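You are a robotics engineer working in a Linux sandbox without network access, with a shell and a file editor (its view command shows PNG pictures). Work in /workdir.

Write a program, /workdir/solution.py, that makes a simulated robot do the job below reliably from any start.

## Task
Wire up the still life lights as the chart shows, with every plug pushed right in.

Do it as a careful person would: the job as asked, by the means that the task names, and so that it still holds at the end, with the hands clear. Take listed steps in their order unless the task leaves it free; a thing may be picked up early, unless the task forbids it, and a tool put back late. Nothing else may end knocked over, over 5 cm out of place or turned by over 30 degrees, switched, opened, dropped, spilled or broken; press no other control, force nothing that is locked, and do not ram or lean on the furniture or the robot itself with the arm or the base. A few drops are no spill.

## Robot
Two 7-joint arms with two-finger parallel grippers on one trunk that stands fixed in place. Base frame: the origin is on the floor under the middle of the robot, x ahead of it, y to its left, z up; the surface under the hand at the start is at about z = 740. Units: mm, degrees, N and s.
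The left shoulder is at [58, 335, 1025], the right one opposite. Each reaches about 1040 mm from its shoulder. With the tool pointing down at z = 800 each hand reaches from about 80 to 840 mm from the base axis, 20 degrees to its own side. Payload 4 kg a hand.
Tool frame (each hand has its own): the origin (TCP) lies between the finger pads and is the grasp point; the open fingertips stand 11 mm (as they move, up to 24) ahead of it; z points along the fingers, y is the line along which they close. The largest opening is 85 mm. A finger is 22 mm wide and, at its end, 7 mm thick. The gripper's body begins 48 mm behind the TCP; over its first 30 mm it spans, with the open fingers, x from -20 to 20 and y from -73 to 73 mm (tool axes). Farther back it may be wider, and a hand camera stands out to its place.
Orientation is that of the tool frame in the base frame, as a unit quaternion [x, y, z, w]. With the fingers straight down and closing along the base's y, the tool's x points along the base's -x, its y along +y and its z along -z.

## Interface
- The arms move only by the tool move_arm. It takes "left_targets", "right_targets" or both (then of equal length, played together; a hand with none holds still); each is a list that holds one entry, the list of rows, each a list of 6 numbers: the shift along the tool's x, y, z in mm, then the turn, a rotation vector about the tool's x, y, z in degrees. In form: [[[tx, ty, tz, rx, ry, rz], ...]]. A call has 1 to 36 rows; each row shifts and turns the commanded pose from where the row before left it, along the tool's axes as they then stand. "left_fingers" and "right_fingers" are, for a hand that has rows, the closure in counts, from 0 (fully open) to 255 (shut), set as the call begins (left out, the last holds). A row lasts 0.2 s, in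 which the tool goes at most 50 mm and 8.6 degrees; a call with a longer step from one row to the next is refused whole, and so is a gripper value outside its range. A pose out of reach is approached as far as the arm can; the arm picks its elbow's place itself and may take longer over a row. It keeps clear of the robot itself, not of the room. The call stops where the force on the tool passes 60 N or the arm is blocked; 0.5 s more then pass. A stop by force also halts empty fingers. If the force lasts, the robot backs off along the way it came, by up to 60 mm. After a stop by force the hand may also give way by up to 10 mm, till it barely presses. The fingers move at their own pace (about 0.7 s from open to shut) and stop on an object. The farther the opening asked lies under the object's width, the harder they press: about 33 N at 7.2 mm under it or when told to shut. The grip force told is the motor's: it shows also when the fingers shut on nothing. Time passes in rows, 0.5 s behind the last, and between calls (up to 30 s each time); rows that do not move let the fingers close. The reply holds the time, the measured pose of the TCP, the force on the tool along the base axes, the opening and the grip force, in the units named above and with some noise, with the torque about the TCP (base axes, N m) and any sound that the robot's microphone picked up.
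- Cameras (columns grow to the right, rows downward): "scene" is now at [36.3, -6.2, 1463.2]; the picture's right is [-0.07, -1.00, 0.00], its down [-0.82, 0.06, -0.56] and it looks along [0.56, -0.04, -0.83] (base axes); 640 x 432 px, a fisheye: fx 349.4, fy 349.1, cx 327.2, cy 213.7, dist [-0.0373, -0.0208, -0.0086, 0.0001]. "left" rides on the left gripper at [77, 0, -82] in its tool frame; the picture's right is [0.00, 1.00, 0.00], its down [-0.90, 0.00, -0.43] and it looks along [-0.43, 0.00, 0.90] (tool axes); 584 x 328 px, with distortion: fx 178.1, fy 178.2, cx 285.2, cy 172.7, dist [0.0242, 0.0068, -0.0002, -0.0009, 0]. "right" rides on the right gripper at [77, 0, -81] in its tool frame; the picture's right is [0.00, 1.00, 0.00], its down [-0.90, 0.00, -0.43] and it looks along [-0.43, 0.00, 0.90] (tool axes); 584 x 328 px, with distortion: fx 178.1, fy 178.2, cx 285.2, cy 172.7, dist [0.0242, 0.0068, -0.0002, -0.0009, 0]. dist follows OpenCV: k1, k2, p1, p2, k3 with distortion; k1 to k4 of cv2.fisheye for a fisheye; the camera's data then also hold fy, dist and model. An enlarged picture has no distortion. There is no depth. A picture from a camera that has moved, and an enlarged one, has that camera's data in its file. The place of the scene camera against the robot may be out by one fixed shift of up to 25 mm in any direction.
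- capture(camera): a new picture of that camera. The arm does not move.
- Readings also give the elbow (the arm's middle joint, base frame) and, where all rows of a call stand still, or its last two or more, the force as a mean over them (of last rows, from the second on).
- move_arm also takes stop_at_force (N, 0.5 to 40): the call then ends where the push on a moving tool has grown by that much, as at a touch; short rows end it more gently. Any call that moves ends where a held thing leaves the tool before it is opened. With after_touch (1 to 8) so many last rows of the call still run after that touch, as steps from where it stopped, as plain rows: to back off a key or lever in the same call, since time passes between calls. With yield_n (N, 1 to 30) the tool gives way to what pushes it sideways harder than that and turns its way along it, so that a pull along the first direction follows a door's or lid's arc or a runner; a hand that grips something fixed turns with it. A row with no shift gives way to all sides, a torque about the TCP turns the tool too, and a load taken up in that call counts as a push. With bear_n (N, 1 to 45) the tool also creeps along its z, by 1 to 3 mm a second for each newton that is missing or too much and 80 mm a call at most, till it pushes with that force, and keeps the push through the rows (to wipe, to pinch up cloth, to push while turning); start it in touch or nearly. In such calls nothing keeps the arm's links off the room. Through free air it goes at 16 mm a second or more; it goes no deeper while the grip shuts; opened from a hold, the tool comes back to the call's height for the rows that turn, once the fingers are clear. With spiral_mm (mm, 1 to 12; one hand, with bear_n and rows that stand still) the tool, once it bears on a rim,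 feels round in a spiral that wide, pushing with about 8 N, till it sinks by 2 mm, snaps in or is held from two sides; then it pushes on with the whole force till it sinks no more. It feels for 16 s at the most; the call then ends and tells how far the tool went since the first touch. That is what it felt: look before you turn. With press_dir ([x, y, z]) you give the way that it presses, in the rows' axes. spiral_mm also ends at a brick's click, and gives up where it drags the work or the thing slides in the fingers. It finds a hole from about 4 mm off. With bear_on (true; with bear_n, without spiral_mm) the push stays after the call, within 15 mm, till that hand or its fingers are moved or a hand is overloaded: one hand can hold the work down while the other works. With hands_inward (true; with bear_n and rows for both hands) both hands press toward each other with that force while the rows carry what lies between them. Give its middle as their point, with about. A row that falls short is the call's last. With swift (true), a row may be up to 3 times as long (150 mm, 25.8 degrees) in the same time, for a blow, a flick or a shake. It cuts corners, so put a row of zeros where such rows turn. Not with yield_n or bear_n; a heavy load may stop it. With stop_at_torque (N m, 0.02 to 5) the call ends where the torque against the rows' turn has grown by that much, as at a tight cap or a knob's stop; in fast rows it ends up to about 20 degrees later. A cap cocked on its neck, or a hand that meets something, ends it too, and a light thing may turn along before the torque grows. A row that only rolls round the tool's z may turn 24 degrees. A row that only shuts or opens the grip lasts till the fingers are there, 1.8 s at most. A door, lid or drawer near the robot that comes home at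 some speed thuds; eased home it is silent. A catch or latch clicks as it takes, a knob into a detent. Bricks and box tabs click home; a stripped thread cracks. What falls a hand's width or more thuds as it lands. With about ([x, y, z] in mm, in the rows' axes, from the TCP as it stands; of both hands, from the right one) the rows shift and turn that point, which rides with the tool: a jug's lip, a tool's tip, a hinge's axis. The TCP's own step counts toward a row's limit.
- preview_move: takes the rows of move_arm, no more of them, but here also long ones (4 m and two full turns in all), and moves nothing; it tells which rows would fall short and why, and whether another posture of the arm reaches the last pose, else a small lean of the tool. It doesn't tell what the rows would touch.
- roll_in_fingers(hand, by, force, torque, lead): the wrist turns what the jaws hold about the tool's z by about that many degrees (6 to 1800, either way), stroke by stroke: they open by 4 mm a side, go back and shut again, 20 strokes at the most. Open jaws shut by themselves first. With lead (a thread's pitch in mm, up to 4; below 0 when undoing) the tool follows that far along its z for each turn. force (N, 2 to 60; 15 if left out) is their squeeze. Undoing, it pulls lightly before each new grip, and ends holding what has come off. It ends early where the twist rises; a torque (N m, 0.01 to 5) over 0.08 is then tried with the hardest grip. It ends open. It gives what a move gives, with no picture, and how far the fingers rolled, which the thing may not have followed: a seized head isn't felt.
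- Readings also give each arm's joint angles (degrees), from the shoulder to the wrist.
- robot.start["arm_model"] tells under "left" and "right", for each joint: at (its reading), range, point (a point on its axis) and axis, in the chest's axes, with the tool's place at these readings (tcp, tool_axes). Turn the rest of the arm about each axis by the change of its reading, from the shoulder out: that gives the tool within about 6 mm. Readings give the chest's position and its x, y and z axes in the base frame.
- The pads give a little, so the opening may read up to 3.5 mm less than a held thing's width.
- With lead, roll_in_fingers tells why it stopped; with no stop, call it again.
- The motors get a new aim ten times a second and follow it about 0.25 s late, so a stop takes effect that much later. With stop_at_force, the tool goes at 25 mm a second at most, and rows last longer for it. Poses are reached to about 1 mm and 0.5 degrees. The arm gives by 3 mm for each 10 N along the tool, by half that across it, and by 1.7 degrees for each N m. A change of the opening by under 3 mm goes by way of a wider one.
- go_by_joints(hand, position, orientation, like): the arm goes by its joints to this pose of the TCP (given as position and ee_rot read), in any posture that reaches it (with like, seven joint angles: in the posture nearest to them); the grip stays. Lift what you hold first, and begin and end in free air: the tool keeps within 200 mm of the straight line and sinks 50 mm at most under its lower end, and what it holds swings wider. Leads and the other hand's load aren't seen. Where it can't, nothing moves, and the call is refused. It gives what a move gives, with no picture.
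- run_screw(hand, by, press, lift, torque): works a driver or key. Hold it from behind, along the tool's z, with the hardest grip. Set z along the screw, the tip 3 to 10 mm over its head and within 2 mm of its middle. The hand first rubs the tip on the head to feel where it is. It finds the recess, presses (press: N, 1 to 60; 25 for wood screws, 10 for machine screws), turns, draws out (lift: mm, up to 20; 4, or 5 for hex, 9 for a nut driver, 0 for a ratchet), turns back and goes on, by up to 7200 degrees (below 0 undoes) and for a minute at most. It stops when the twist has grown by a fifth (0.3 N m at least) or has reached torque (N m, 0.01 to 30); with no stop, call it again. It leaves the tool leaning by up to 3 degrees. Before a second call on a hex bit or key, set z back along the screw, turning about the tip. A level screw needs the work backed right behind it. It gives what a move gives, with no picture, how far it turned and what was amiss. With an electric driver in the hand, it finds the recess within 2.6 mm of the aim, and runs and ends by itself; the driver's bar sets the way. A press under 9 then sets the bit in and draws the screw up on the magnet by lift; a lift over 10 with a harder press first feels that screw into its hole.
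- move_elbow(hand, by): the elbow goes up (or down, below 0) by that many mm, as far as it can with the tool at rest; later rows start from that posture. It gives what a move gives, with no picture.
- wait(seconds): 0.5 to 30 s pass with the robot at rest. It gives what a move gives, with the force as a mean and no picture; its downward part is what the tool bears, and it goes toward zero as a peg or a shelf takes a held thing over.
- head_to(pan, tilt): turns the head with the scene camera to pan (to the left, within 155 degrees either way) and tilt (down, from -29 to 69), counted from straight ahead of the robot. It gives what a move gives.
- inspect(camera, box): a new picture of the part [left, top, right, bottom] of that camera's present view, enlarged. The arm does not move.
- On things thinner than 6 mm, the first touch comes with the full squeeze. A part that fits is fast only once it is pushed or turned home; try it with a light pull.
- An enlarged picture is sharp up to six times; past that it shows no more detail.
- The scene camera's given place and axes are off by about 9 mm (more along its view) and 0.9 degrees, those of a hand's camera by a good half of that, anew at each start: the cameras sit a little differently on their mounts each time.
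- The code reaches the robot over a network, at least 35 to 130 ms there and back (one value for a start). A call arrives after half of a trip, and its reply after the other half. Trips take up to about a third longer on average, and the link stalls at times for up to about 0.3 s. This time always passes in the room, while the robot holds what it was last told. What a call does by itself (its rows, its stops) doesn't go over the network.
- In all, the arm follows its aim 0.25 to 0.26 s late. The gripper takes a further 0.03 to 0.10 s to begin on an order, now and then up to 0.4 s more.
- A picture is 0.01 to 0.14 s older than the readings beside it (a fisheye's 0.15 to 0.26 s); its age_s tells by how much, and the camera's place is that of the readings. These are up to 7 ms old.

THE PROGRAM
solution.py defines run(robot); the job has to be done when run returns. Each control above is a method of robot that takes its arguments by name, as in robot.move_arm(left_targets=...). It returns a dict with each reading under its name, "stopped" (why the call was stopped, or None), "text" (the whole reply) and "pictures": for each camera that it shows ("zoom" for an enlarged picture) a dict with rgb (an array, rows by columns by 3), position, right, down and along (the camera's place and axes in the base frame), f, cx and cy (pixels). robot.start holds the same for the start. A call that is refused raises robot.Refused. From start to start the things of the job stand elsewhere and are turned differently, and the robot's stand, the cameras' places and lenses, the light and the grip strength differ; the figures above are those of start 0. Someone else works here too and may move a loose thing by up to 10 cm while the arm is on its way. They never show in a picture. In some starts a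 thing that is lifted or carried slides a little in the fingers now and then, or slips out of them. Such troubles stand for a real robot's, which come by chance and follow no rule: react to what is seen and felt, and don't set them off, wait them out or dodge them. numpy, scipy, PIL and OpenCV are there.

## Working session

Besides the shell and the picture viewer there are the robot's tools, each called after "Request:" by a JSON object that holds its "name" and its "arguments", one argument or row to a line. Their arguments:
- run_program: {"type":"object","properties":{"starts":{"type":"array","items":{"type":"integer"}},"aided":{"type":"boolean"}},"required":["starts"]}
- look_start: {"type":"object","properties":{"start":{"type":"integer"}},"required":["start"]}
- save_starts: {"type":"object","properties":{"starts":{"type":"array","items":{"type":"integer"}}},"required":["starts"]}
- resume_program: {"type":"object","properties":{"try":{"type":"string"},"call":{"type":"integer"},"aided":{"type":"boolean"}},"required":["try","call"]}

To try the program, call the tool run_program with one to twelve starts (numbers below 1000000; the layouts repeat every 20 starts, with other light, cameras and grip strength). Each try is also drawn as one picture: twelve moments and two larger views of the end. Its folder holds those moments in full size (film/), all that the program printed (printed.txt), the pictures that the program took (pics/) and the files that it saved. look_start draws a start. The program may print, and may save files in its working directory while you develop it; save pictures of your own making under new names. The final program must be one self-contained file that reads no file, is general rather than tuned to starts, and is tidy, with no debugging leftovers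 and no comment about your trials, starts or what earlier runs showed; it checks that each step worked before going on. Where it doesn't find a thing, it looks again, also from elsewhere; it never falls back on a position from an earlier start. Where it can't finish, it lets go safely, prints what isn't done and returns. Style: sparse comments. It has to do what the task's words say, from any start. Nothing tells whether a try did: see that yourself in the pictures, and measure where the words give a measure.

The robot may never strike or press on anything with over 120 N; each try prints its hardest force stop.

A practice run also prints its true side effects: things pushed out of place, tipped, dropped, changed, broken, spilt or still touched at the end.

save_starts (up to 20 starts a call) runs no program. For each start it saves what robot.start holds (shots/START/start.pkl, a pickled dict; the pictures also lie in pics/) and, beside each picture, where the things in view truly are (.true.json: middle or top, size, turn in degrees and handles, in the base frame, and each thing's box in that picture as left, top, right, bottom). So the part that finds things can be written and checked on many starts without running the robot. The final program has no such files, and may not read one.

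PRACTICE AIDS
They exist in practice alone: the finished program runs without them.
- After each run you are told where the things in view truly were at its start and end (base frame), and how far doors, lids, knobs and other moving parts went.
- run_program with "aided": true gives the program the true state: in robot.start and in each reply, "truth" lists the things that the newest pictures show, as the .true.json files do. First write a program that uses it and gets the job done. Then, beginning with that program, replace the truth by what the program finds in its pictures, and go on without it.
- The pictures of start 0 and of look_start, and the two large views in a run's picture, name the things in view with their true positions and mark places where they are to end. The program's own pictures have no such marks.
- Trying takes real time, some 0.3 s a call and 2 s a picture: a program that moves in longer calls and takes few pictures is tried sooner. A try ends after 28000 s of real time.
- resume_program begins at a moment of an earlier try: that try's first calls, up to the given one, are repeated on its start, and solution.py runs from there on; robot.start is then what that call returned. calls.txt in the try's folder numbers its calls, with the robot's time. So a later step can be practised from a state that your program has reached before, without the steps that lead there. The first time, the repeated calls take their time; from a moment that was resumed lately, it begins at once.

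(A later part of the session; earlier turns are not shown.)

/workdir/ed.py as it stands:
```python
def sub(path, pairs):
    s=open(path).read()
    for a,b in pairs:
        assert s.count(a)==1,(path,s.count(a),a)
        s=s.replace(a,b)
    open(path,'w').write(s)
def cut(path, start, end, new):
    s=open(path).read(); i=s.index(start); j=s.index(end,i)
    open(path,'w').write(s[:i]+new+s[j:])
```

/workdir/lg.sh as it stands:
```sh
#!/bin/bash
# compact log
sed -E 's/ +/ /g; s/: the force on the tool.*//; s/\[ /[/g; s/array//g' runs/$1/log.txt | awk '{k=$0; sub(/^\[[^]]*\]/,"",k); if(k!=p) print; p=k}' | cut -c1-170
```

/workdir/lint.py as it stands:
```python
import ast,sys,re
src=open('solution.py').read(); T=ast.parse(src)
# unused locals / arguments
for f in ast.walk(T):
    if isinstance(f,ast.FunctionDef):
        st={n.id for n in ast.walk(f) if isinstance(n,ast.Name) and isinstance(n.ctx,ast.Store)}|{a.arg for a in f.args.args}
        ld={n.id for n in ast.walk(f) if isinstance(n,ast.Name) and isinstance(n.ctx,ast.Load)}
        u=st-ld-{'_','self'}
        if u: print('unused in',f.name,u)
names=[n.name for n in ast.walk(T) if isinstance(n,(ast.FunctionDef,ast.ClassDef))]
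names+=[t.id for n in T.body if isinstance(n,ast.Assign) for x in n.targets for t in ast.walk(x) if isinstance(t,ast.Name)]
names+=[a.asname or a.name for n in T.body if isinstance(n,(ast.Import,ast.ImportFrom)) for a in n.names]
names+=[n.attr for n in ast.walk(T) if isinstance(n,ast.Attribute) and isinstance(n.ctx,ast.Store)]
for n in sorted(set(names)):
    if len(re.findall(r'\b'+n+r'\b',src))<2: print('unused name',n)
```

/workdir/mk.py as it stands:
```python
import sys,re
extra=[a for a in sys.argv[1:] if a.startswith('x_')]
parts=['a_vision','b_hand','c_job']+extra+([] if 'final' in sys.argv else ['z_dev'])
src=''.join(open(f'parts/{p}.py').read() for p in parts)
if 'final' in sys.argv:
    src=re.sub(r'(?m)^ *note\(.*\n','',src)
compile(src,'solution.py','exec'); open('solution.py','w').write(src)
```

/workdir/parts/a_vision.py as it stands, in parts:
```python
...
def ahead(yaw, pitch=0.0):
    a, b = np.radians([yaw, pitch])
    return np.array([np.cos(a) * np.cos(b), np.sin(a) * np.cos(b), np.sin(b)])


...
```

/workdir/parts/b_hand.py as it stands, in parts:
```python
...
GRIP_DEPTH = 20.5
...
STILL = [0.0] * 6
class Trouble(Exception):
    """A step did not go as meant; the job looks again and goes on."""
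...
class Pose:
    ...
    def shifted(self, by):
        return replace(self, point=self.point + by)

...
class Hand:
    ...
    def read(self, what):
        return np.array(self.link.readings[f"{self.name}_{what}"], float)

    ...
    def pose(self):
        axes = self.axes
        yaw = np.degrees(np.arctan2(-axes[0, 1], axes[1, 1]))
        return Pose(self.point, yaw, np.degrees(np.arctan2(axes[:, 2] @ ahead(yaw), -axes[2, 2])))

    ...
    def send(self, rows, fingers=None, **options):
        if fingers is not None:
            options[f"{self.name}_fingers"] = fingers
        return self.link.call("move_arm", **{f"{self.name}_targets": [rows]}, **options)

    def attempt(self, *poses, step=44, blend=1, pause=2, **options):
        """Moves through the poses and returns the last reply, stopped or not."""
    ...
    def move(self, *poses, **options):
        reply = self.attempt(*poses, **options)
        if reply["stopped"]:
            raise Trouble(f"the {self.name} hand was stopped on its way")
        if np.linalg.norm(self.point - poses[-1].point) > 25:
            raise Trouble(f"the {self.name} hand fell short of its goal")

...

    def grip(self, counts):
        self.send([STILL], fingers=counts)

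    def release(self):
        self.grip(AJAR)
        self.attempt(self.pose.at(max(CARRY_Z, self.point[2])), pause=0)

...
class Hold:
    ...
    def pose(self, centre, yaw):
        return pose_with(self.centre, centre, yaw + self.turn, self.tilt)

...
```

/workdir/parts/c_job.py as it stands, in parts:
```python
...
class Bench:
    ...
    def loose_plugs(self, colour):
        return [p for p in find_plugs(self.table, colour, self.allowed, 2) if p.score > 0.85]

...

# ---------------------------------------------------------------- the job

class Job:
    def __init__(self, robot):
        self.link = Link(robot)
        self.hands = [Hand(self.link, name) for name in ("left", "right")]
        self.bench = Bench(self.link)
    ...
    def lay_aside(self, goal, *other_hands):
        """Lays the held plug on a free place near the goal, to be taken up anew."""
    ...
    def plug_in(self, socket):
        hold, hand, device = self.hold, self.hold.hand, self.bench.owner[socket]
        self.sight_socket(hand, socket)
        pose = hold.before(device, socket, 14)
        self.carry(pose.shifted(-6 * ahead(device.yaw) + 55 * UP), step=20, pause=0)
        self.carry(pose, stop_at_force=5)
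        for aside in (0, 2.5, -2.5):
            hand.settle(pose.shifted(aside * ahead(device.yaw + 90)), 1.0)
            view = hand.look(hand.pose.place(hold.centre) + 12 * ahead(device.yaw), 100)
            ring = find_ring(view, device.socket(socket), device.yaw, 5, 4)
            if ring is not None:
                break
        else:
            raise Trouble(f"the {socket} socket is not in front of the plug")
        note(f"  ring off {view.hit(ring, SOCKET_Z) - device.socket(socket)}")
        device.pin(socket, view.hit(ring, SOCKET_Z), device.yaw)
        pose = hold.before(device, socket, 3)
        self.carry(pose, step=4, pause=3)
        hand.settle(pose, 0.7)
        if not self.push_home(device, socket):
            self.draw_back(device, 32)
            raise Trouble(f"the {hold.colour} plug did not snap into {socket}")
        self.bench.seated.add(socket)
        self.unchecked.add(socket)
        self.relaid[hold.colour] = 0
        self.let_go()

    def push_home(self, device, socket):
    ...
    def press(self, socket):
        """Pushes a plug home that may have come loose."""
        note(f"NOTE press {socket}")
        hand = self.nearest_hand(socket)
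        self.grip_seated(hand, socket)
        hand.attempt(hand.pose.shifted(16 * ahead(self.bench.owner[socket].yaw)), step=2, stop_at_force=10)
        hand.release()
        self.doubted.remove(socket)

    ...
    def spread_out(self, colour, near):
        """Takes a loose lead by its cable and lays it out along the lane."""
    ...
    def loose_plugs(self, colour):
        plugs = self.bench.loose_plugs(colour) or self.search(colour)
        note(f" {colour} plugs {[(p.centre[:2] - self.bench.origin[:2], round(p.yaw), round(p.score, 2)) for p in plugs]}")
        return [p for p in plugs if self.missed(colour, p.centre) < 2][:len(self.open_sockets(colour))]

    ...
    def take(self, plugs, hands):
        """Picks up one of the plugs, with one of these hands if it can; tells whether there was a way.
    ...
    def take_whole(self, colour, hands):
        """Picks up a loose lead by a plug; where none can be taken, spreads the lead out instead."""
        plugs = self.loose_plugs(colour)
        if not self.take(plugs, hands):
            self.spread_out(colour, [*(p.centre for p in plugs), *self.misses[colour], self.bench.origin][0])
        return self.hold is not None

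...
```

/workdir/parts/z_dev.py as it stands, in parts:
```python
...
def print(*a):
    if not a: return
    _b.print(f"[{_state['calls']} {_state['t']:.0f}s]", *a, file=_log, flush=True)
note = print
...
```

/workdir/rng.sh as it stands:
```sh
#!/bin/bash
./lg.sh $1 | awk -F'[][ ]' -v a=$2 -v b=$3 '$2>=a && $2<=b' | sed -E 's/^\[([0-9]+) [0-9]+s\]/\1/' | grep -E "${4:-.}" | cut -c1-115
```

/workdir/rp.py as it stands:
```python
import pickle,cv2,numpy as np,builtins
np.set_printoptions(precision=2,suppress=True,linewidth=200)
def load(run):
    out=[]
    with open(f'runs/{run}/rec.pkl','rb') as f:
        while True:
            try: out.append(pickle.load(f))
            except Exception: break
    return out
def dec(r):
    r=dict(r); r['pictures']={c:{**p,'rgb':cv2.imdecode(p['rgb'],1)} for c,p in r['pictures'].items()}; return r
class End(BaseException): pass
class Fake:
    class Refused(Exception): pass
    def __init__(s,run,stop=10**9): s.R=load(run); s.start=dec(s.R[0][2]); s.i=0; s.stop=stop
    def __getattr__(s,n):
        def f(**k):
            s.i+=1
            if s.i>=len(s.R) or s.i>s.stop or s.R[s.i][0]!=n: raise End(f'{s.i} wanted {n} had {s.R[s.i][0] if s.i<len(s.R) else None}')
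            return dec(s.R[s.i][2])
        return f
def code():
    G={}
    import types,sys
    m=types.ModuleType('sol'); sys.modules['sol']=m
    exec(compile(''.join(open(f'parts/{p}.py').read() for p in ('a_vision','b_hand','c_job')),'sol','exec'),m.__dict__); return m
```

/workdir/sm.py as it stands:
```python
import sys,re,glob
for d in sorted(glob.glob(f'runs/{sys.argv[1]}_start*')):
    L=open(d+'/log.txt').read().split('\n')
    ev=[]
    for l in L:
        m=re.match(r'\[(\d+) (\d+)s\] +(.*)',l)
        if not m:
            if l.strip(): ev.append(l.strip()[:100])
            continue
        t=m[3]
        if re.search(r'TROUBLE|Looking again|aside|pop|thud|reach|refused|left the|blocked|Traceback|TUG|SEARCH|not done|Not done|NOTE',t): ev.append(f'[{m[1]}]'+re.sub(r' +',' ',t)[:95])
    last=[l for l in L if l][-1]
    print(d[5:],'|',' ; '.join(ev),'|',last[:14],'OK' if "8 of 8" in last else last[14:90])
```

```bash
cd /workdir && ls runs | cut -c1-3 | uniq -c | tr '\n' ' '; ls runs/*/rec.pkl | cut -c6-8 | uniq -c | tr '\n' ' '; cat > t21.py <<'EOF'
# per grasp: depth in the fingers at the start and end, and whether it was dropped
from rp import *
import sys,glob
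from scipy.spatial.transform import Rotation as Ro
rows=[]
for d in sorted(sum([glob.glob(f'runs/{a}*') for a in sys.argv[1:]],[])):
    run=d[5:]
    try: R=load(run)
    except Exception as e: continue
    seq=[]
    for n,(name,k,r) in enumerate(R):
        if name!='move_arm' or not r.get('truth'): continue
        h='left' if 'left_targets' in k else 'right'
        p=np.array(r[h+'_position']); A=Ro.from_quat(r[h+'_ee_rot']).as_matrix()
        P=[(np.array(t['centre'])-p)@A for t in r['truth'] if t['name'].endswith('plug')]
        P=[q for q in P if np.linalg.norm(q-[-4,0,20])<14]
        w=r[h+'_gripper_width']
        if 1<w<15:
            if P: seq.append((n,P[0],p[2],r[h+'_finger_force']))
        elif seq:
            rows.append((run,seq[0][0],np.mean([s[1][2] for s in seq[:2]]),np.mean([s[1][2] for s in seq[-2:]]),max(s[2] for s in seq)>1100,w<1,seq[1][3] if len(seq)>1 else 0,[round(s[1][2]) for s in seq]))
            seq=[]
print(len(rows))
import collections
for hi in (True,False):
    H=collections.defaultdict(list)
    for r in rows:
        if r[4]==hi: H[round(r[2])].append(r)
    for k in sorted(H): print('high' if hi else 'low',k,len(H[k]),'slid>1.5:',sum(r[3]-r[2]>1.5 for r in H[k]),'dropped',sum(r[5] for r in H[k]),'mean slide %.2f'%np.mean([r[3]-r[2] for r in H[k]]))
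for r in rows:
    if r[5] or r[3]-r[2]>1.5: print(r[0],r[1],'%.1f %.1f'%r[2:4],r[4:])
EOF
python t21.py 020 021 022 023 025 027
```

```text
      1 002       1 003       1 004       1 005       1 006      12 007       1 008       2 009       4 010       4 011       4 012      12 013       4 014       4 015       1 016       1 017       1 018       1 019       1 020      12 021       1 022      12 023       1 024       4 025      10 026       2 027       4 010       4 011       3 012      12 013       1 016       1 017       1 018       1 019       1 020      10 021       1 022      12 023       1 024       4 025       2 027 316
high 19 2 slid>1.5: 0 dropped 0 mean slide 0.06
high 20 46 slid>1.5: 0 dropped 0 mean slide 0.17
high 21 98 slid>1.5: 10 dropped 0 mean slide 0.49
high 22 21 slid>1.5: 2 dropped 0 mean slide 0.19
high 23 2 slid>1.5: 0 dropped 0 mean slide 0.15
high 24 1 slid>1.5: 0 dropped 1 mean slide -0.09
low 19 2 slid>1.5: 0 dropped 0 mean slide 0.48
low 20 33 slid>1.5: 0 dropped 0 mean slide 0.20
low 21 88 slid>1.5: 1 dropped 0 mean slide 0.17
low 22 21 slid>1.5: 0 dropped 1 mean slide -0.03
low 24 2 slid>1.5: 0 dropped 0 mean slide -0.29
021_start60 286 21.5 24.7 (np.True_, False, 40.6, [21, 22, 21, 23, 25, 24, 24, 25, 25, 24, 25, 25, 25])
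021_start68 49 21.5 21.9 (np.False_, True, 33.4, [21, 22, 22])
021_start73 75 21.0 23.9 (np.True_, False, 25.6, [21, 21, 21, 21, 22, 24, 24, 24, 24])
023_start81 170 21.7 23.5 (np.True_, False, 24.4, [21, 22, 22, 22, 23, 22, 24, 24, 24, 24, 23, 24, 24, 24, 23])
023_start87 76 21.2 23.0 (np.True_, False, 40.9, [21, 21, 21, 21, 22, 21, 22, 23, 23, 23])
023_start88 106 21.3 23.9 (np.True_, False, 27.1, [21, 22, 21, 22, 21, 23, 25, 24, 25, 24, 24, 25, 24, 24, 25, 24, 25, 24, 24])
023_start89 233 20.9 23.0 (np.True_, False, 24.2, [21, 21, 21, 22, 22, 21, 24, 23, 23, 23, 23, 23, 23, 23])
023_start93 78 22.1 24.5 (np.True_, False, 33.0, [22, 22, 21, 21, 22, 23, 23, 25, 24, 24])
023_start93 107 20.9 23.1 (np.True_, False, 33.0, [21, 21, 21, 20, 21, 21, 21, 21, 23, 23, 24, 23, 23, 23, 23, 23, 23, 23, 23])
023_start93 217 21.0 23.1 (np.True_, False, 32.5, [21, 21, 21, 21, 21, 21, 23, 23, 23, 24, 23, 23, 23, 23, 23])
025_start88 390 20.8 22.4 (np.False_, False, 27.0, [21, 21, 21, 21, 21, 21, 21, 21, 21, 22, 22])
027_start81 184 20.8 23.3 (np.True_, False, 24.8, [21, 21, 21, 22, 22, 23, 22, 23, 23, 24, 24, 23, 24, 24, 24, 23, 23, 23])
027_start81 343 21.2 23.5 (np.True_, False, 24.8, [21, 21, 22, 21, 23, 23, 23, 24, 24, 24, 24, 24, 24, 23, 24, 24, 23, 24])
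027_start93 191 23.8 23.7 (np.True_, True, 32.3, [23, 24, 24, 24, 24])
027_start93 300 21.1 23.2 (np.True_, False, 32.2, [21, 21, 22, 22, 22, 24, 23, 24, 23, 23, 23, 24, 24, 23, 24, 23, 23])
```

```bash
cd /workdir && cat runs/02[1357]_start*/log.txt | grep "grasp off" | sed -E 's/.*off \[ *([-0-9.]+) +([-0-9.]+) +([-0-9.]+) *\].*/\3/' | awk '{printf "%.1f\n", int($1*2+100.5)/2-50}' | sort -n | uniq -c; grep -E "grasp off" runs/02[1357]_start*/log.txt | awk -F'off \\[' '{split($2,a,/[ \]]+/); z=(a[1]==""?a[4]:a[3]); if (z>1.2) print $0}'
```

```text
     46 -1.0
     78 -0.5
    125 0.0
     77 0.5
      7 1.0
      2 1.5
      3 2.5
      2 3.0
runs/021_start67/log.txt:[329 567s]   grasp off [1.1 0.1 3.2] force [-1.2  0.8  6.6] width 12.9
runs/023_start81/log.txt:[271 457s]   grasp off [ 1.  -1.   2.9] force [ 2.7 -2.6  4.2] width 12.4
runs/023_start97/log.txt:[247 430s]   grasp off [ 0.2 -1.7  2.7] force [ 0.6 -1.5  2.9] width 12.6
runs/025_start88/log.txt:[324 554s]   grasp off [-0.1 -0.4  1.4] force [1.4 1.3 1. ] width 12.9
runs/025_start93/log.txt:[482 859s]   grasp off [3.  1.3 1.3] force [-0.3  0.6  0.8] width 12.9
runs/025_start97/log.txt:[368 619s]   grasp off [-0.5 -2.   2.7] force [-0.1 -2.4  4. ] width 12.8
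runs/027_start93/log.txt:[191 319s]   grasp off [-1.2 -1.   2.6] force [-0.5  0.  -0.2] width 13.0
```

```bash
cd /workdir && python - <<'EOF'
from rp import *
R=load('027_start93'); print(repr(R[197][2]['stopped'])); print(repr(R[315][2]['stopped']))
EOF
python - <<'EOF'
import sys; sys.path.insert(0,'/workdir')
from ed import *
sub('/workdir/parts/c_job.py',[
("""            raise Trouble(f"the {hold.colour} plug did not snap into {socket}")
        self.bench.seated.add(socket)
        self.unchecked.add(socket)
        self.relaid[hold.colour] = 0
""","""            raise Trouble(f"the {hold.colour} plug did not snap into {socket}")
        self.bench.seated.add(socket)
        self.unchecked.add(socket)
        self.relaid[hold.colour] = 0
        hand.bear(ahead(device.yaw), FLUSH_FORCE)
"""),
("""        hand.attempt(hand.pose.shifted(16 * ahead(self.bench.owner[socket].yaw)), step=2, stop_at_force=10)
        hand.release()
""","""        inward = ahead(self.bench.owner[socket].yaw)
        hand.attempt(hand.pose.shifted(16 * inward), step=2, stop_at_force=10)
        hand.bear(inward, FLUSH_FORCE)
        hand.release()
"""),
("""        \"\"\"Picks up a loose lead by a plug; where none can be taken, spreads the lead out instead.\"\"\"
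        plugs = self.loose_plugs(colour)
        if not self.take(plugs, hands):
            self.spread_out(colour, [*(p.centre for p in plugs), *self.misses[colour], self.bench.origin][0])
""","""        \"\"\"Picks up a loose lead by a plug, well inside the fingers; where none can be taken, spreads the lead out.\"\"\"
        plugs = self.loose_plugs(colour)
        if not self.take(plugs, hands):
            self.spread_out(colour, [*(p.centre for p in plugs), *self.misses[colour], self.bench.origin][0])
        elif self.hold and self.hold.centre[2] > GRIP_DEPTH + 2 and self.relaid[colour] % 2 == 0:
            note("NOTE shallow")
            self.lay_aside(self.hold.hand.point)
"""),
("""# ---------------------------------------------------------------- the job

class Job:""","""# ---------------------------------------------------------------- the job

FLUSH_FORCE = 13  # a plug snaps in a little before its body meets the face


class Job:"""),
])
sub('/workdir/parts/b_hand.py',[
("""    def grip(self, counts):""","""    def bear(self, direction, force):
        \"\"\"Pushes on in short strokes until the tool meets that force.\"\"\"
        for _ in range(4):
            reply = self.send(self.rows([self.pose.shifted(3 * direction)], 2) + [STILL] * 2, stop_at_force=15)
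            note(f"  bear {self.read('ft_force')} at {self.point}")
            if reply["stopped"] or -self.read("ft_force") @ direction > force:
                return

    def grip(self, counts):"""),
("""raise Trouble(f"the {self.name} hand was stopped on its way")""","""raise Trouble(f"the {self.name} hand was stopped: {reply['stopped']}")"""),
])
EOF
sed -i 's/"red spotlight",65/"red spotlight",62/; s/(.red spotlight.,65/("red spotlight",62/' chk.py; grep -n "red spot" chk.py | cut -c1-200; python mk.py; python lint.py
```

```text
'stopped in row 11 (left hand): the held thing left the tool; the commanded pose is now the measured one'
"stopped in row 9 (right hand): the force on the tool changed by as much as was asked; the commanded pose now lies on the row's line, as far along as the tool got"
16:    for name,off,socks in (('lamp dimmer',50,{'IN':75,'1':25,'2':-25,'3':-75}),('battery pack',50,{'OUT':0}),("red spotlight",62,{'RED':0}),('blue spotlight',65,{'BLUE':0}),('cream spotlight',65,{'
unused name __getattr__
```

```bash
cd /workdir && python - <<'EOF'
from ed import *
sub('/workdir/parts/b_hand.py',[("""raise Trouble(f"the {self.name} hand was stopped: {reply['stopped']}")""","""raise Trouble(reply["stopped"].split(";")[0])""")])
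EOF
python mk.py
```

```text
(no output)
```

Request:
{"name": "run_program", "arguments": {
  "starts": [110,111,112,113,114,115,116,157,118,119],
  "aided": true
}}

```text
start 110: the program ran to its end; ended at 738 s after 440 calls; force stops 0; side effects: none; picture: runs/028_start110/film.png
truly, at the start (base frame, mm): green lead middle [341.0, 118.0, 742.0]; green plug middle [425.0, 185.0, 746.0], turned -64.0 degrees; green plug middle [448.0, 141.0, 746.0], turned -65.0 degrees; white lead middle [355.0, -29.0, 743.0]; white plug middle [462.0, -6.0, 746.0], turned -90.0 degrees; white plug middle [463.0, -57.0, 746.0], turned -90.0 degrees; black lead middle [366.0, -236.0, 743.0]; black plug middle [454.0, -170.0, 746.0], turned -64.0 degrees; black plug middle [475.0, -214.0, 746.0], turned -63.0 degrees; yellow lead middle [327.0, -328.0, 742.0]; yellow plug middle [429.0, -291.0, 747.0], turned -86.0 degrees; yellow plug middle [437.0, -340.0, 746.0], turned -83.0 degrees; blue spotlight middle [600.0, -234.0, 807.0], turned -90.0 degrees; cream spotlight middle [599.0, -340.0, 807.0], turned -90.0 degrees; battery pack middle [560.0, 133.0, 782.0], turned -90.0 degrees; red spotlight middle [589.0, 255.0, 807.0], turned -95.0 degrees
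truly, at the end (base frame, mm): green lead middle [418.0, -203.0, 761.0]; green plug middle [523.0, -79.0, 780.0], turned -89.0 degrees; green plug middle [522.0, -340.0, 780.0], turned -91.0 degrees; white lead middle [427.0, -211.0, 774.0]; white plug middle [522.0, -230.0, 780.0], turned 90.0 degrees; white plug middle [523.0, -129.0, 780.0], turned -90.0 degrees; black lead middle [428.0, 103.0, 765.0]; black plug middle [522.0, 22.0, 780.0], turned -92.0 degrees; black plug middle [497.0, 133.0, 780.0], turned -89.0 degrees; yellow lead middle [432.0, 136.0, 773.0]; yellow plug middle [523.0, -29.0, 780.0], turned -90.0 degrees; yellow plug middle [515.0, 267.0, 780.0], turned 86.0 degrees

start 111: the program ran to its end; ended at 824 s after 476 calls; force stops 0; side effects: none; picture: runs/028_start111/film.png
truly, at the start (base frame, mm): green lead middle [314.0, 202.0, 739.0]; green plug middle [420.0, 175.0, 746.0], turned -117.0 degrees; green plug middle [398.0, 132.0, 746.0], turned -117.0 degrees; white lead middle [371.0, -115.0, 744.0]; white plug middle [443.0, -36.0, 746.0], turned -57.0 degrees; white plug middle [482.0, -80.0, 746.0], turned -61.0 degrees; black lead middle [400.0, -216.0, 742.0]; black plug middle [510.0, -216.0, 746.0], turned -103.0 degrees; black plug middle [498.0, -265.0, 746.0], turned -103.0 degrees; yellow lead middle [315.0, -319.0, 737.0]; yellow plug middle [424.0, -309.0, 746.0], turned -94.0 degrees; yellow plug middle [420.0, -353.0, 746.0], turned -99.0 degrees; battery pack middle [626.0, 88.0, 782.0], turned -85.0 degrees; blue spotlight middle [650.0, -284.0, 807.0], turned -90.0 degrees; red spotlight middle [637.0, 215.0, 807.0], turned -86.0 degrees; cream spotlight middle [649.0, -390.0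, 807.0], turned -90.0 degrees
truly, at the end (base frame, mm): green lead middle [478.0, -275.0, 769.0]; green plug middle [572.0, -390.0, 780.0], turned 90.0 degrees; green plug middle [573.0, -123.0, 780.0], turned -90.0 degrees; white lead middle [464.0, -227.0, 757.0]; white plug middle [573.0, -173.0, 780.0], turned -90.0 degrees; white plug middle [572.0, -280.0, 780.0], turned -90.0 degrees; black lead middle [460.0, 24.0, 756.0]; black plug middle [563.0, 82.0, 780.0], turned -84.0 degrees; black plug middle [573.0, -23.0, 780.0], turned -90.0 degrees; yellow lead middle [473.0, 67.0, 762.0]; yellow plug middle [573.0, -73.0, 780.0], turned 90.0 degrees; yellow plug middle [562.0, 216.0, 780.0], turned 95.0 degrees

start 112: the program ran to its end; ended at 676 s after 395 calls; force stops 0; side effects: none; picture: runs/028_start112/film.png
truly, at the start (base frame, mm): green lead middle [509.0, 416.0, 742.0]; green plug middle [608.0, 369.0, 746.0], turned -128.0 degrees; green plug middle [577.0, 330.0, 746.0], turned -128.0 degrees; white lead middle [521.0, 199.0, 742.0]; white plug middle [630.0, 185.0, 746.0], turned -110.0 degrees; white plug middle [612.0, 139.0, 746.0], turned -110.0 degrees; black lead middle [480.0, 24.0, 742.0]; black plug middle [584.0, 59.0, 746.0], turned -84.0 degrees; black plug middle [590.0, 10.0, 746.0], turned -84.0 degrees; yellow lead middle [531.0, -200.0, 742.0]; yellow plug middle [641.0, -201.0, 746.0], turned -104.0 degrees; yellow plug middle [629.0, -250.0, 746.0], turned -104.0 degrees; blue spotlight middle [750.0, -134.0, 807.0], turned -90.0 degrees; battery pack middle [722.0, 237.0, 782.0], turned -87.0 degrees; red spotlight middle [743.0, 365.0, 807.0], turned -87.0 degrees; cream spotlight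 middle [748.0, -244.0, 807.0], turned -92.0 degrees
truly, at the end (base frame, mm): green lead middle [580.0, -124.0, 794.0]; green plug middle [671.0, -240.0, 780.0], turned 88.0 degrees; green plug middle [673.0, 25.0, 780.0], turned -89.0 degrees; white lead middle [571.0, -101.0, 776.0]; white plug middle [672.0, -129.0, 780.0], turned 89.0 degrees; white plug middle [673.0, -25.0, 780.0], turned -90.0 degrees; black lead middle [560.0, 193.0, 777.0]; black plug middle [673.0, 125.0, 780.0], turned -90.0 degrees; black plug middle [658.0, 233.0, 780.0], turned 94.0 degrees; yellow lead middle [585.0, 238.0, 776.0]; yellow plug middle [673.0, 75.0, 780.0], turned -91.0 degrees; yellow plug middle [668.0, 368.0, 780.0], turned 93.0 degrees

start 113: the program ran to its end; ended at 716 s after 412 calls; force stops 0; side effects: none; picture: runs/028_start113/film.png
truly, at the start (base frame, mm): green lead middle [341.0, 220.0, 742.0]; green plug middle [447.0, 253.0, 746.0], turned -86.0 degrees; green plug middle [450.0, 203.0, 746.0], turned -87.0 degrees; white lead middle [318.0, 162.0, 744.0]; white plug middle [427.0, 146.0, 747.0], turned -111.0 degrees; white plug middle [409.0, 99.0, 746.0], turned -109.0 degrees; black lead middle [348.0, 2.0, 742.0]; black plug middle [454.0, -28.0, 746.0], turned -119.0 degrees; black plug middle [430.0, -72.0, 746.0], turned -119.0 degrees; yellow lead middle [322.0, -178.0, 742.0]; yellow plug middle [432.0, -180.0, 746.0], turned -104.0 degrees; yellow plug middle [420.0, -228.0, 746.0], turned -104.0 degrees; blue spotlight middle [600.0, -135.0, 807.0], turned -90.0 degrees; cream spotlight middle [599.0, -240.0, 807.0], turned -90.0 degrees; lamp dimmer middle [585.0, 50.0, 777.0], turned -90.0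 degrees; battery pack middle [565.0, 222.0, 782.0], turned -89.0 degrees
truly, at the end (base frame, mm): green lead middle [422.0, -106.0, 758.0]; green plug middle [522.0, 25.0, 780.0], turned -89.0 degrees; green plug middle [522.0, -238.0, 780.0], turned -92.0 degrees; white lead middle [415.0, -78.0, 755.0]; white plug middle [523.0, -25.0, 780.0], turned -90.0 degrees; white plug middle [522.0, -131.0, 780.0], turned -90.0 degrees; black lead middle [427.0, 196.0, 765.0]; black plug middle [523.0, 125.0, 780.0], turned -90.0 degrees; black plug middle [502.0, 222.0, 780.0], turned -90.0 degrees; yellow lead middle [427.0, 230.0, 771.0]; yellow plug middle [523.0, 75.0, 780.0], turned -90.0 degrees; yellow plug middle [515.0, 350.0, 780.0], turned 91.0 degrees

start 114: the program ran to its end; ended at 735 s after 409 calls; force stops 0; side effects: none; picture: runs/028_start114/film.png
truly, at the start (base frame, mm): green lead middle [517.0, 116.0, 744.0]; green plug middle [624.0, 144.0, 746.0], turned -89.0 degrees; green plug middle [625.0, 94.0, 746.0], turned -89.0 degrees; white lead middle [461.0, -3.0, 743.0]; white plug middle [570.0, 8.0, 747.0], turned -99.0 degrees; white plug middle [564.0, -42.0, 746.0], turned -97.0 degrees; black lead middle [503.0, -95.0, 744.0]; black plug middle [623.0, -103.0, 746.0], turned -105.0 degrees; black plug middle [611.0, -151.0, 746.0], turned -105.0 degrees; yellow lead middle [404.0, -195.0, 735.0]; yellow plug middle [512.0, -184.0, 746.0], turned -98.0 degrees; yellow plug middle [506.0, -232.0, 746.0], turned -97.0 degrees; battery pack middle [719.0, 126.0, 782.0], turned -88.0 degrees; cream spotlight middle [749.0, -340.0, 807.0], turned -90.0 degrees; blue spotlight middle [750.0, -234.0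, 807.0], turned -90.0 degrees; red spotlight middle [746.0, 253.0, 807.0], turned -90.0 degrees
truly, at the end (base frame, mm): green lead middle [576.0, -221.0, 790.0]; green plug middle [672.0, -339.0, 780.0], turned 89.0 degrees; green plug middle [672.0, -75.0, 780.0], turned -89.0 degrees; white lead middle [569.0, -205.0, 773.0]; white plug middle [673.0, -230.0, 780.0], turned 91.0 degrees; white plug middle [673.0, -125.0, 780.0], turned -90.0 degrees; black lead middle [553.0, 82.0, 780.0]; black plug middle [672.0, 24.0, 780.0], turned -89.0 degrees; black plug middle [655.0, 124.0, 780.0], turned 92.0 degrees; yellow lead middle [584.0, 136.0, 771.0]; yellow plug middle [673.0, -25.0, 780.0], turned -90.0 degrees; yellow plug middle [672.0, 261.0, 780.0], turned 89.0 degrees

start 115: the program ran to its end; ended at 734 s after 443 calls; force stops 0; side effects: none; picture: runs/028_start115/film.png
truly, at the start (base frame, mm): green lead middle [308.0, 279.0, 742.0]; green plug middle [407.0, 328.0, 746.0], turned -77.0 degrees; green plug middle [418.0, 279.0, 746.0], turned -77.0 degrees; white lead middle [315.0, 27.0, 742.0]; white plug middle [422.0, 52.0, 746.0], turned -91.0 degrees; white plug middle [423.0, 2.0, 746.0], turned -90.0 degrees; black lead middle [310.0, -48.0, 744.0]; black plug middle [414.0, -103.0, 746.0], turned -131.0 degrees; black plug middle [370.0, -129.0, 746.0], turned -123.0 degrees; yellow lead middle [315.0, -300.0, 742.0]; yellow plug middle [392.0, -221.0, 746.0], turned -58.0 degrees; yellow plug middle [418.0, -263.0, 746.0], turned -58.0 degrees; cream spotlight middle [549.0, -290.0, 807.0], turned -90.0 degrees; blue spotlight middle [550.0, -184.0, 807.0], turned -90.0 degrees; battery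 pack middle [516.0, 188.0, 782.0], turned -90.0 degrees; red spotlight middle [546.0, 303.0, 807.0], turned -90.0 degrees
truly, at the end (base frame, mm): green lead middle [372.0, -159.0, 758.0]; green plug middle [472.0, -29.0, 780.0], turned -89.0 degrees; green plug middle [472.0, -290.0, 780.0], turned -90.0 degrees; white lead middle [365.0, -129.0, 755.0]; white plug middle [473.0, -79.0, 780.0], turned -90.0 degrees; white plug middle [472.0, -179.0, 780.0], turned -91.0 degrees; black lead middle [377.0, 180.0, 776.0]; black plug middle [472.0, 71.0, 780.0], turned -90.0 degrees; black plug middle [453.0, 188.0, 780.0], turned 90.0 degrees; yellow lead middle [378.0, 174.0, 755.0]; yellow plug middle [472.0, 310.0, 780.0], turned -89.0 degrees; yellow plug middle [473.0, 21.0, 780.0], turned -90.0 degrees

start 116: the program ran to its end; ended at 686 s after 390 calls; force stops 0; side effects: none; picture: runs/028_start116/film.png
truly, at the start (base frame, mm): green lead middle [368.0, 341.0, 739.0]; green plug middle [476.0, 320.0, 746.0], turned -113.0 degrees; green plug middle [457.0, 276.0, 746.0], turned -113.0 degrees; white lead middle [413.0, 158.0, 742.0]; white plug middle [522.0, 173.0, 746.0], turned -96.0 degrees; white plug middle [518.0, 123.0, 747.0], turned -93.0 degrees; black lead middle [458.0, 71.0, 743.0]; black plug middle [568.0, 65.0, 746.0], turned -105.0 degrees; black plug middle [554.0, 16.0, 746.0], turned -106.0 degrees; yellow lead middle [473.0, -290.0, 742.0]; yellow plug middle [540.0, -203.0, 746.0], turned -51.0 degrees; yellow plug middle [572.0, -242.0, 746.0], turned -51.0 degrees; cream spotlight middle [699.0, -239.0, 807.0], turned -90.0 degrees; blue spotlight middle [698.0, -114.0, 807.0],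 turned -94.0 degrees; battery pack middle [675.0, 230.0, 782.0], turned -82.0 degrees; red spotlight middle [696.0, 353.0, 807.0], turned -90.0 degrees
truly, at the end (base frame, mm): green lead middle [528.0, -127.0, 767.0]; green plug middle [621.0, -238.0, 780.0], turned 89.0 degrees; green plug middle [622.0, 25.0, 780.0], turned -90.0 degrees; white lead middle [514.0, -61.0, 757.0]; white plug middle [622.0, -25.0, 779.0], turned -89.0 degrees; white plug middle [620.0, -104.0, 780.0], turned -94.0 degrees; black lead middle [532.0, 207.0, 782.0]; black plug middle [623.0, 125.0, 780.0], turned -90.0 degrees; black plug middle [612.0, 221.0, 780.0], turned 97.0 degrees; yellow lead middle [534.0, 233.0, 800.0]; yellow plug middle [622.0, 75.0, 780.0], turned -90.0 degrees; yellow plug middle [622.0, 360.0, 780.0], turned 90.0 degrees

start 157: the program ran to its end; ended at 881 s after 514 calls; force stops 0; side effects: none; picture: runs/028_start157/film.png
truly, at the start (base frame, mm): green lead middle [511.0, 239.0, 744.0]; green plug middle [586.0, 317.0, 747.0], turned -59.0 degrees; green plug middle [616.0, 275.0, 746.0], turned -57.0 degrees; white lead middle [498.0, 240.0, 744.0]; white plug middle [601.0, 199.0, 747.0], turned -125.0 degrees; white plug middle [571.0, 156.0, 747.0], turned -128.0 degrees; black lead middle [474.0, 15.0, 742.0]; black plug middle [582.0, 34.0, 746.0], turned -93.0 degrees; black plug middle [580.0, -16.0, 746.0], turned -93.0 degrees; yellow lead middle [502.0, -273.0, 742.0]; yellow plug middle [596.0, -215.0, 746.0], turned -72.0 degrees; yellow plug middle [611.0, -263.0, 746.0], turned -72.0 degrees; blue spotlight middle [750.0, -134.0, 807.0], turned -90.0 degrees; battery pack middle [732.0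, 233.0, 782.0], turned -89.0 degrees; red spotlight middle [746.0, 353.0, 807.0], turned -90.0 degrees; lamp dimmer middle [725.0, 53.0, 777.0], turned -95.0 degrees
truly, at the end (base frame, mm): green lead middle [572.0, -99.0, 788.0]; green plug middle [672.0, 24.0, 780.0], turned -89.0 degrees; green plug middle [672.0, -240.0, 780.0], turned -91.0 degrees; white lead middle [577.0, -107.0, 778.0]; white plug middle [672.0, -130.0, 780.0], turned 89.0 degrees; white plug middle [672.0, -26.0, 780.0], turned -90.0 degrees; black lead middle [563.0, 177.0, 757.0]; black plug middle [668.0, 231.0, 780.0], turned -89.0 degrees; black plug middle [672.0, 124.0, 780.0], turned -90.0 degrees; yellow lead middle [577.0, 216.0, 763.0]; yellow plug middle [673.0, 74.0, 780.0], turned 90.0 degrees; yellow plug middle [672.0, 361.0, 780.0], turned 90.0 degrees

start 118: the program ran to its end; ended at 1491 s after 870 calls; force stops 0; side effects: yellow lead a on the floor; yellow lead b on the floor; picture: runs/028_start118/film.png
truly, at the start (base frame, mm): green lead middle [423.0, 219.0, 742.0]; green plug middle [525.0, 177.0, 746.0], turned -126.0 degrees; green plug middle [496.0, 136.0, 746.0], turned -126.0 degrees; white lead middle [423.0, -59.0, 744.0]; white plug middle [528.0, -23.0, 746.0], turned -82.0 degrees; white plug middle [534.0, -74.0, 747.0], turned -87.0 degrees; black lead middle [440.0, -152.0, 744.0]; black plug middle [549.0, -109.0, 746.0], turned -83.0 degrees; black plug middle [543.0, -166.0, 746.0], turned -81.0 degrees; yellow lead middle [448.0, -293.0, 743.0]; yellow plug middle [539.0, -251.0, 746.0], turned -79.0 degrees; yellow plug middle [565.0, -291.0, 746.0], turned -78.0 degrees; cream spotlight middle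 [699.0, -390.0, 807.0], turned -90.0 degrees; blue spotlight middle [696.0, -266.0, 807.0], turned -88.0 degrees; battery pack middle [663.0, 84.0, 782.0], turned -93.0 degrees; red spotlight middle [682.0, 201.0, 807.0], turned -91.0 degrees
truly, at the end (base frame, mm): green lead middle [529.0, -270.0, 794.0]; green plug middle [622.0, -388.0, 780.0], turned 89.0 degrees; green plug middle [622.0, -121.0, 780.0], turned -89.0 degrees; white lead middle [521.0, -246.0, 777.0]; white plug middle [618.0, -263.0, 780.0], turned 91.0 degrees; white plug middle [623.0, -171.0, 780.0], turned -90.0 degrees; black lead middle [503.0, 41.0, 758.0]; black plug middle [622.0, -21.0, 780.0], turned 92.0 degrees; black plug middle [600.0, 89.0, 780.0], turned 86.0 degrees; yellow lead middle [609.0, -914.0, 3.0]; yellow plug middle [510.0, -864.0, 7.0], turned 40.0 degrees; yellow plug middle [524.0, -912.0, 7.0], turned 97.0 degrees

start 119: the program ran to its end; ended at 719 s after 407 calls; force stops 0; side effects: none; picture: runs/028_start119/film.png
truly, at the start (base frame, mm): green lead middle [373.0, 122.0, 742.0]; green plug middle [482.0, 103.0, 746.0], turned -113.0 degrees; green plug middle [462.0, 57.0, 746.0], turned -113.0 degrees; white lead middle [364.0, -113.0, 743.0]; white plug middle [458.0, -55.0, 746.0], turned -72.0 degrees; white plug middle [473.0, -103.0, 746.0], turned -72.0 degrees; black lead middle [346.0, -204.0, 743.0]; black plug middle [457.0, -196.0, 747.0], turned -96.0 degrees; black plug middle [447.0, -243.0, 746.0], turned -98.0 degrees; yellow lead middle [281.0, -379.0, 741.0]; yellow plug middle [375.0, -321.0, 746.0], turned -71.0 degrees; yellow plug middle [391.0, -368.0, 746.0], turned -71.0 degrees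; battery pack middle [585.0, 90.0, 782.0], turned -90.0 degrees; blue spotlight middle [597.0, -271.0, 807.0], turned -94.0 degrees; cream spotlight middle [598.0, -380.0, 807.0], turned -87.0 degrees; red spotlight middle [596.0, 203.0, 807.0], turned -90.0 degrees
truly, at the end (base frame, mm): green lead middle [421.0, -256.0, 755.0]; green plug middle [523.0, -122.0, 780.0], turned -89.0 degrees; green plug middle [521.0, -384.0, 780.0], turned -87.0 degrees; white lead middle [424.0, -252.0, 777.0]; white plug middle [520.0, -261.0, 780.0], turned 87.0 degrees; white plug middle [522.0, -171.0, 780.0], turned -91.0 degrees; black lead middle [441.0, 58.0, 764.0]; black plug middle [522.0, -21.0, 779.0], turned -90.0 degrees; black plug middle [522.0, 90.0, 780.0], turned -90.0 degrees; yellow lead middle [433.0, 88.0, 768.0]; yellow plug middle [523.0, -71.0, 780.0], turned -90.0 degrees; yellow plug middle [522.0, 210.0, 780.0], turned 90.0 degrees
```

```bash
cd /workdir; python sm.py 028 | cut -c1-700; python chk.py 028; ./rng.sh 028_start118 35 125
```

```text
028_start110 | [305]> stopped in row 4 (left hand): the held thing left the tool; the commanded pose is now the mea ; [305]Looking again: stopped in row 4 (left hand): the held thing left the tool. | [440 738s] 8 o OK
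028_start111 | [211]aside at [ -90. -298. 6.5] ; [363]NOTE unplug 1 ; [371]> heard: pop ; [379]aside at [-99.7 5. 6.5] | [476 824s] 8 o OK
028_start112 |  | [395 676s] 8 o OK
028_start113 | [113]aside at [-106. -75. 6.5] | [412 716s] 8 o OK
028_start114 |  | [409 735s] 8 o OK
028_start115 |  | [443 734s] 8 o OK
028_start116 |  | [390 686s] 8 o OK
028_start118 | [64]> heard: thud, thud ; [243]Looking again: the black plug is not where it was seen. ; [255]Looking again: the black plug is not where it was seen. ; [264]TUG black near [ -88. -658. 6.5] ; [267]Looking again: the black cable is not where it was seen. ; [276]TUG black near [ -88. -658. 6.5] ; [279]Looking again: the black cable is not where it was seen. ; [288]TUG black near [ -88. -658. 6.5] ; [291]Looking again: the black cable is not where it was seen. ; [300]TUG black near [ -88. -658. 6.5] ; [338]Looking again: the black plug is not squarely in the fingers. ; [357]Looking again: the black plug is not squarely in the fingers. ; [376]Looking again: the black plug is not s
028_start119 |  | [407 719s] 8 o OK
028_start157 | [148]Looking again: the white plug is not squarely in the fingers. ; [171]aside at [-136.2 -166.6 6.5] ; [234]aside at [-96.2 -24.9 6.5] ; [415]Looking again: the yellow plug did not snap into 1. ; [417]aside at [-102.8 6. 6.5] | [514 881s] 8 o OK
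028_start110 RE -0.3 1 0.0 OU -0.0 IN 1.0 2 0.0 CR -1.0 3 0.0 BL 0.0 | moved 4 lamp dimmer, turned 2 lamp dimmer
028_start111 RE -0.3 1 0.0 OU 0.3 IN 0.0 2 0.0 CR -1.0 3 0.0 BL 0.0 | moved 2 lamp dimmer, turned 0 wiring chart
028_start112 RE -0.3 1 0.0 OU 1.1 IN 0.0 2 0.0 CR -0.9 3 0.0 BL 0.0 | moved 1 lamp dimmer, turned 1 battery pack
028_start113 RE -1.2 1 0.0 OU 1.0 IN 0.0 2 1.0 CR -1.0 3 0.0 BL 0.0 | moved 1 lamp dimmer, turned 1 red spotlight
028_start114 RE -0.9 1 0.0 OU 1.0 IN 1.0 2 1.0 CR -1.0 3 0.0 BL 0.0 | moved 16 lamp dimmer, turned 4 lamp dimmer
028_start115 RE -1.0 1 0.0 OU 0.0 IN 1.0 2 1.0 CR -1.0 3 0.0 BL 0.0 | moved 15 lamp dimmer, turned 3 lamp dimmer
028_start116 RE 0.0 1 1.0 OU 0.6 IN 0.0 2 1.0 CR 0.0 3 1.0 BL 0.5 | moved 1 red spotlight, turned 1 cream spotlight
028_start118 RE 78.4 1 113.0 OU 1.2 IN 1.0 2 1.0 CR -1.0 3 0.0 BL -0.1 | moved 14 lamp dimmer, turned 2 lamp dimmer
028_start119 RE -1.0 1 0.0 OU 0.0 IN 1.0 2 0.0 CR -0.9 3 1.0 BL -0.5 | moved 14 lamp dimmer, turned 1 lamp dimmer
028_start157 RE -1.0 1 0.0 OU 1.0 IN 1.0 2 1.0 CR -1.0 3 1.0 BL 0.0 | moved 12 lamp dimmer, turned 5 lamp dimmer
35 calib 5 [-2.5 -0.5 -10.5 -0.5 -0.2 0.1] [621. -99.3 780. ] 1.4 0.27
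40 CLEAR yellow
40 yellow plugs [(([-92., -158.]), 8, 1.25), (([-65., -199.]), 12, 1.23)]
41 right takes [-92. -158.] skew 0 crowd 0.0
45 plug [-88.5 -149.8 6.5] yaw 10.5 pitch -1.9 misfit 0.07
51 grasp off [0.8 -0.3 0.2] force [0.8 -0.8 1.8] width 12.7
64 > heard: thud, thud
68 CLEAR black
68 black plugs [(([-79., -71.]), 8, 1.28), (([-79., -9.]), 6, 1.28)]
69 right takes [-79. -71.] skew 0 crowd 0.0
73 plug [-78. -66.7 7.3] yaw 10.2 pitch -0.8 misfit 0.05
77 grasp off [-0.3 0.3 -0.2] force [0.3 0.5 1.1] width 12.9
94 BRING white
96 white plugs [(([-94., 31.]), 6, 1.28), (([-99., 81.]), 6, 1.28)]
97 right takes [-94. 31.] skew 0 crowd 0.0
101 plug [-93.5 31.8 6. ] yaw 8.4 pitch -1.8 misfit 0.05
106 grasp off [-0.1 0.7 0.7] force [0.3 0.1 0.6] width 12.6
108 landing [512.2 -291.7 740. ] True
115 3 off [0.3 0.3 0. ] yaw 1.4
115 yaw 1.9 True
122 ring off [0.3 0. 0. ]
125 push [-3.1 -1.8 0.3] force [-9.4 -1.5 4.1]
```

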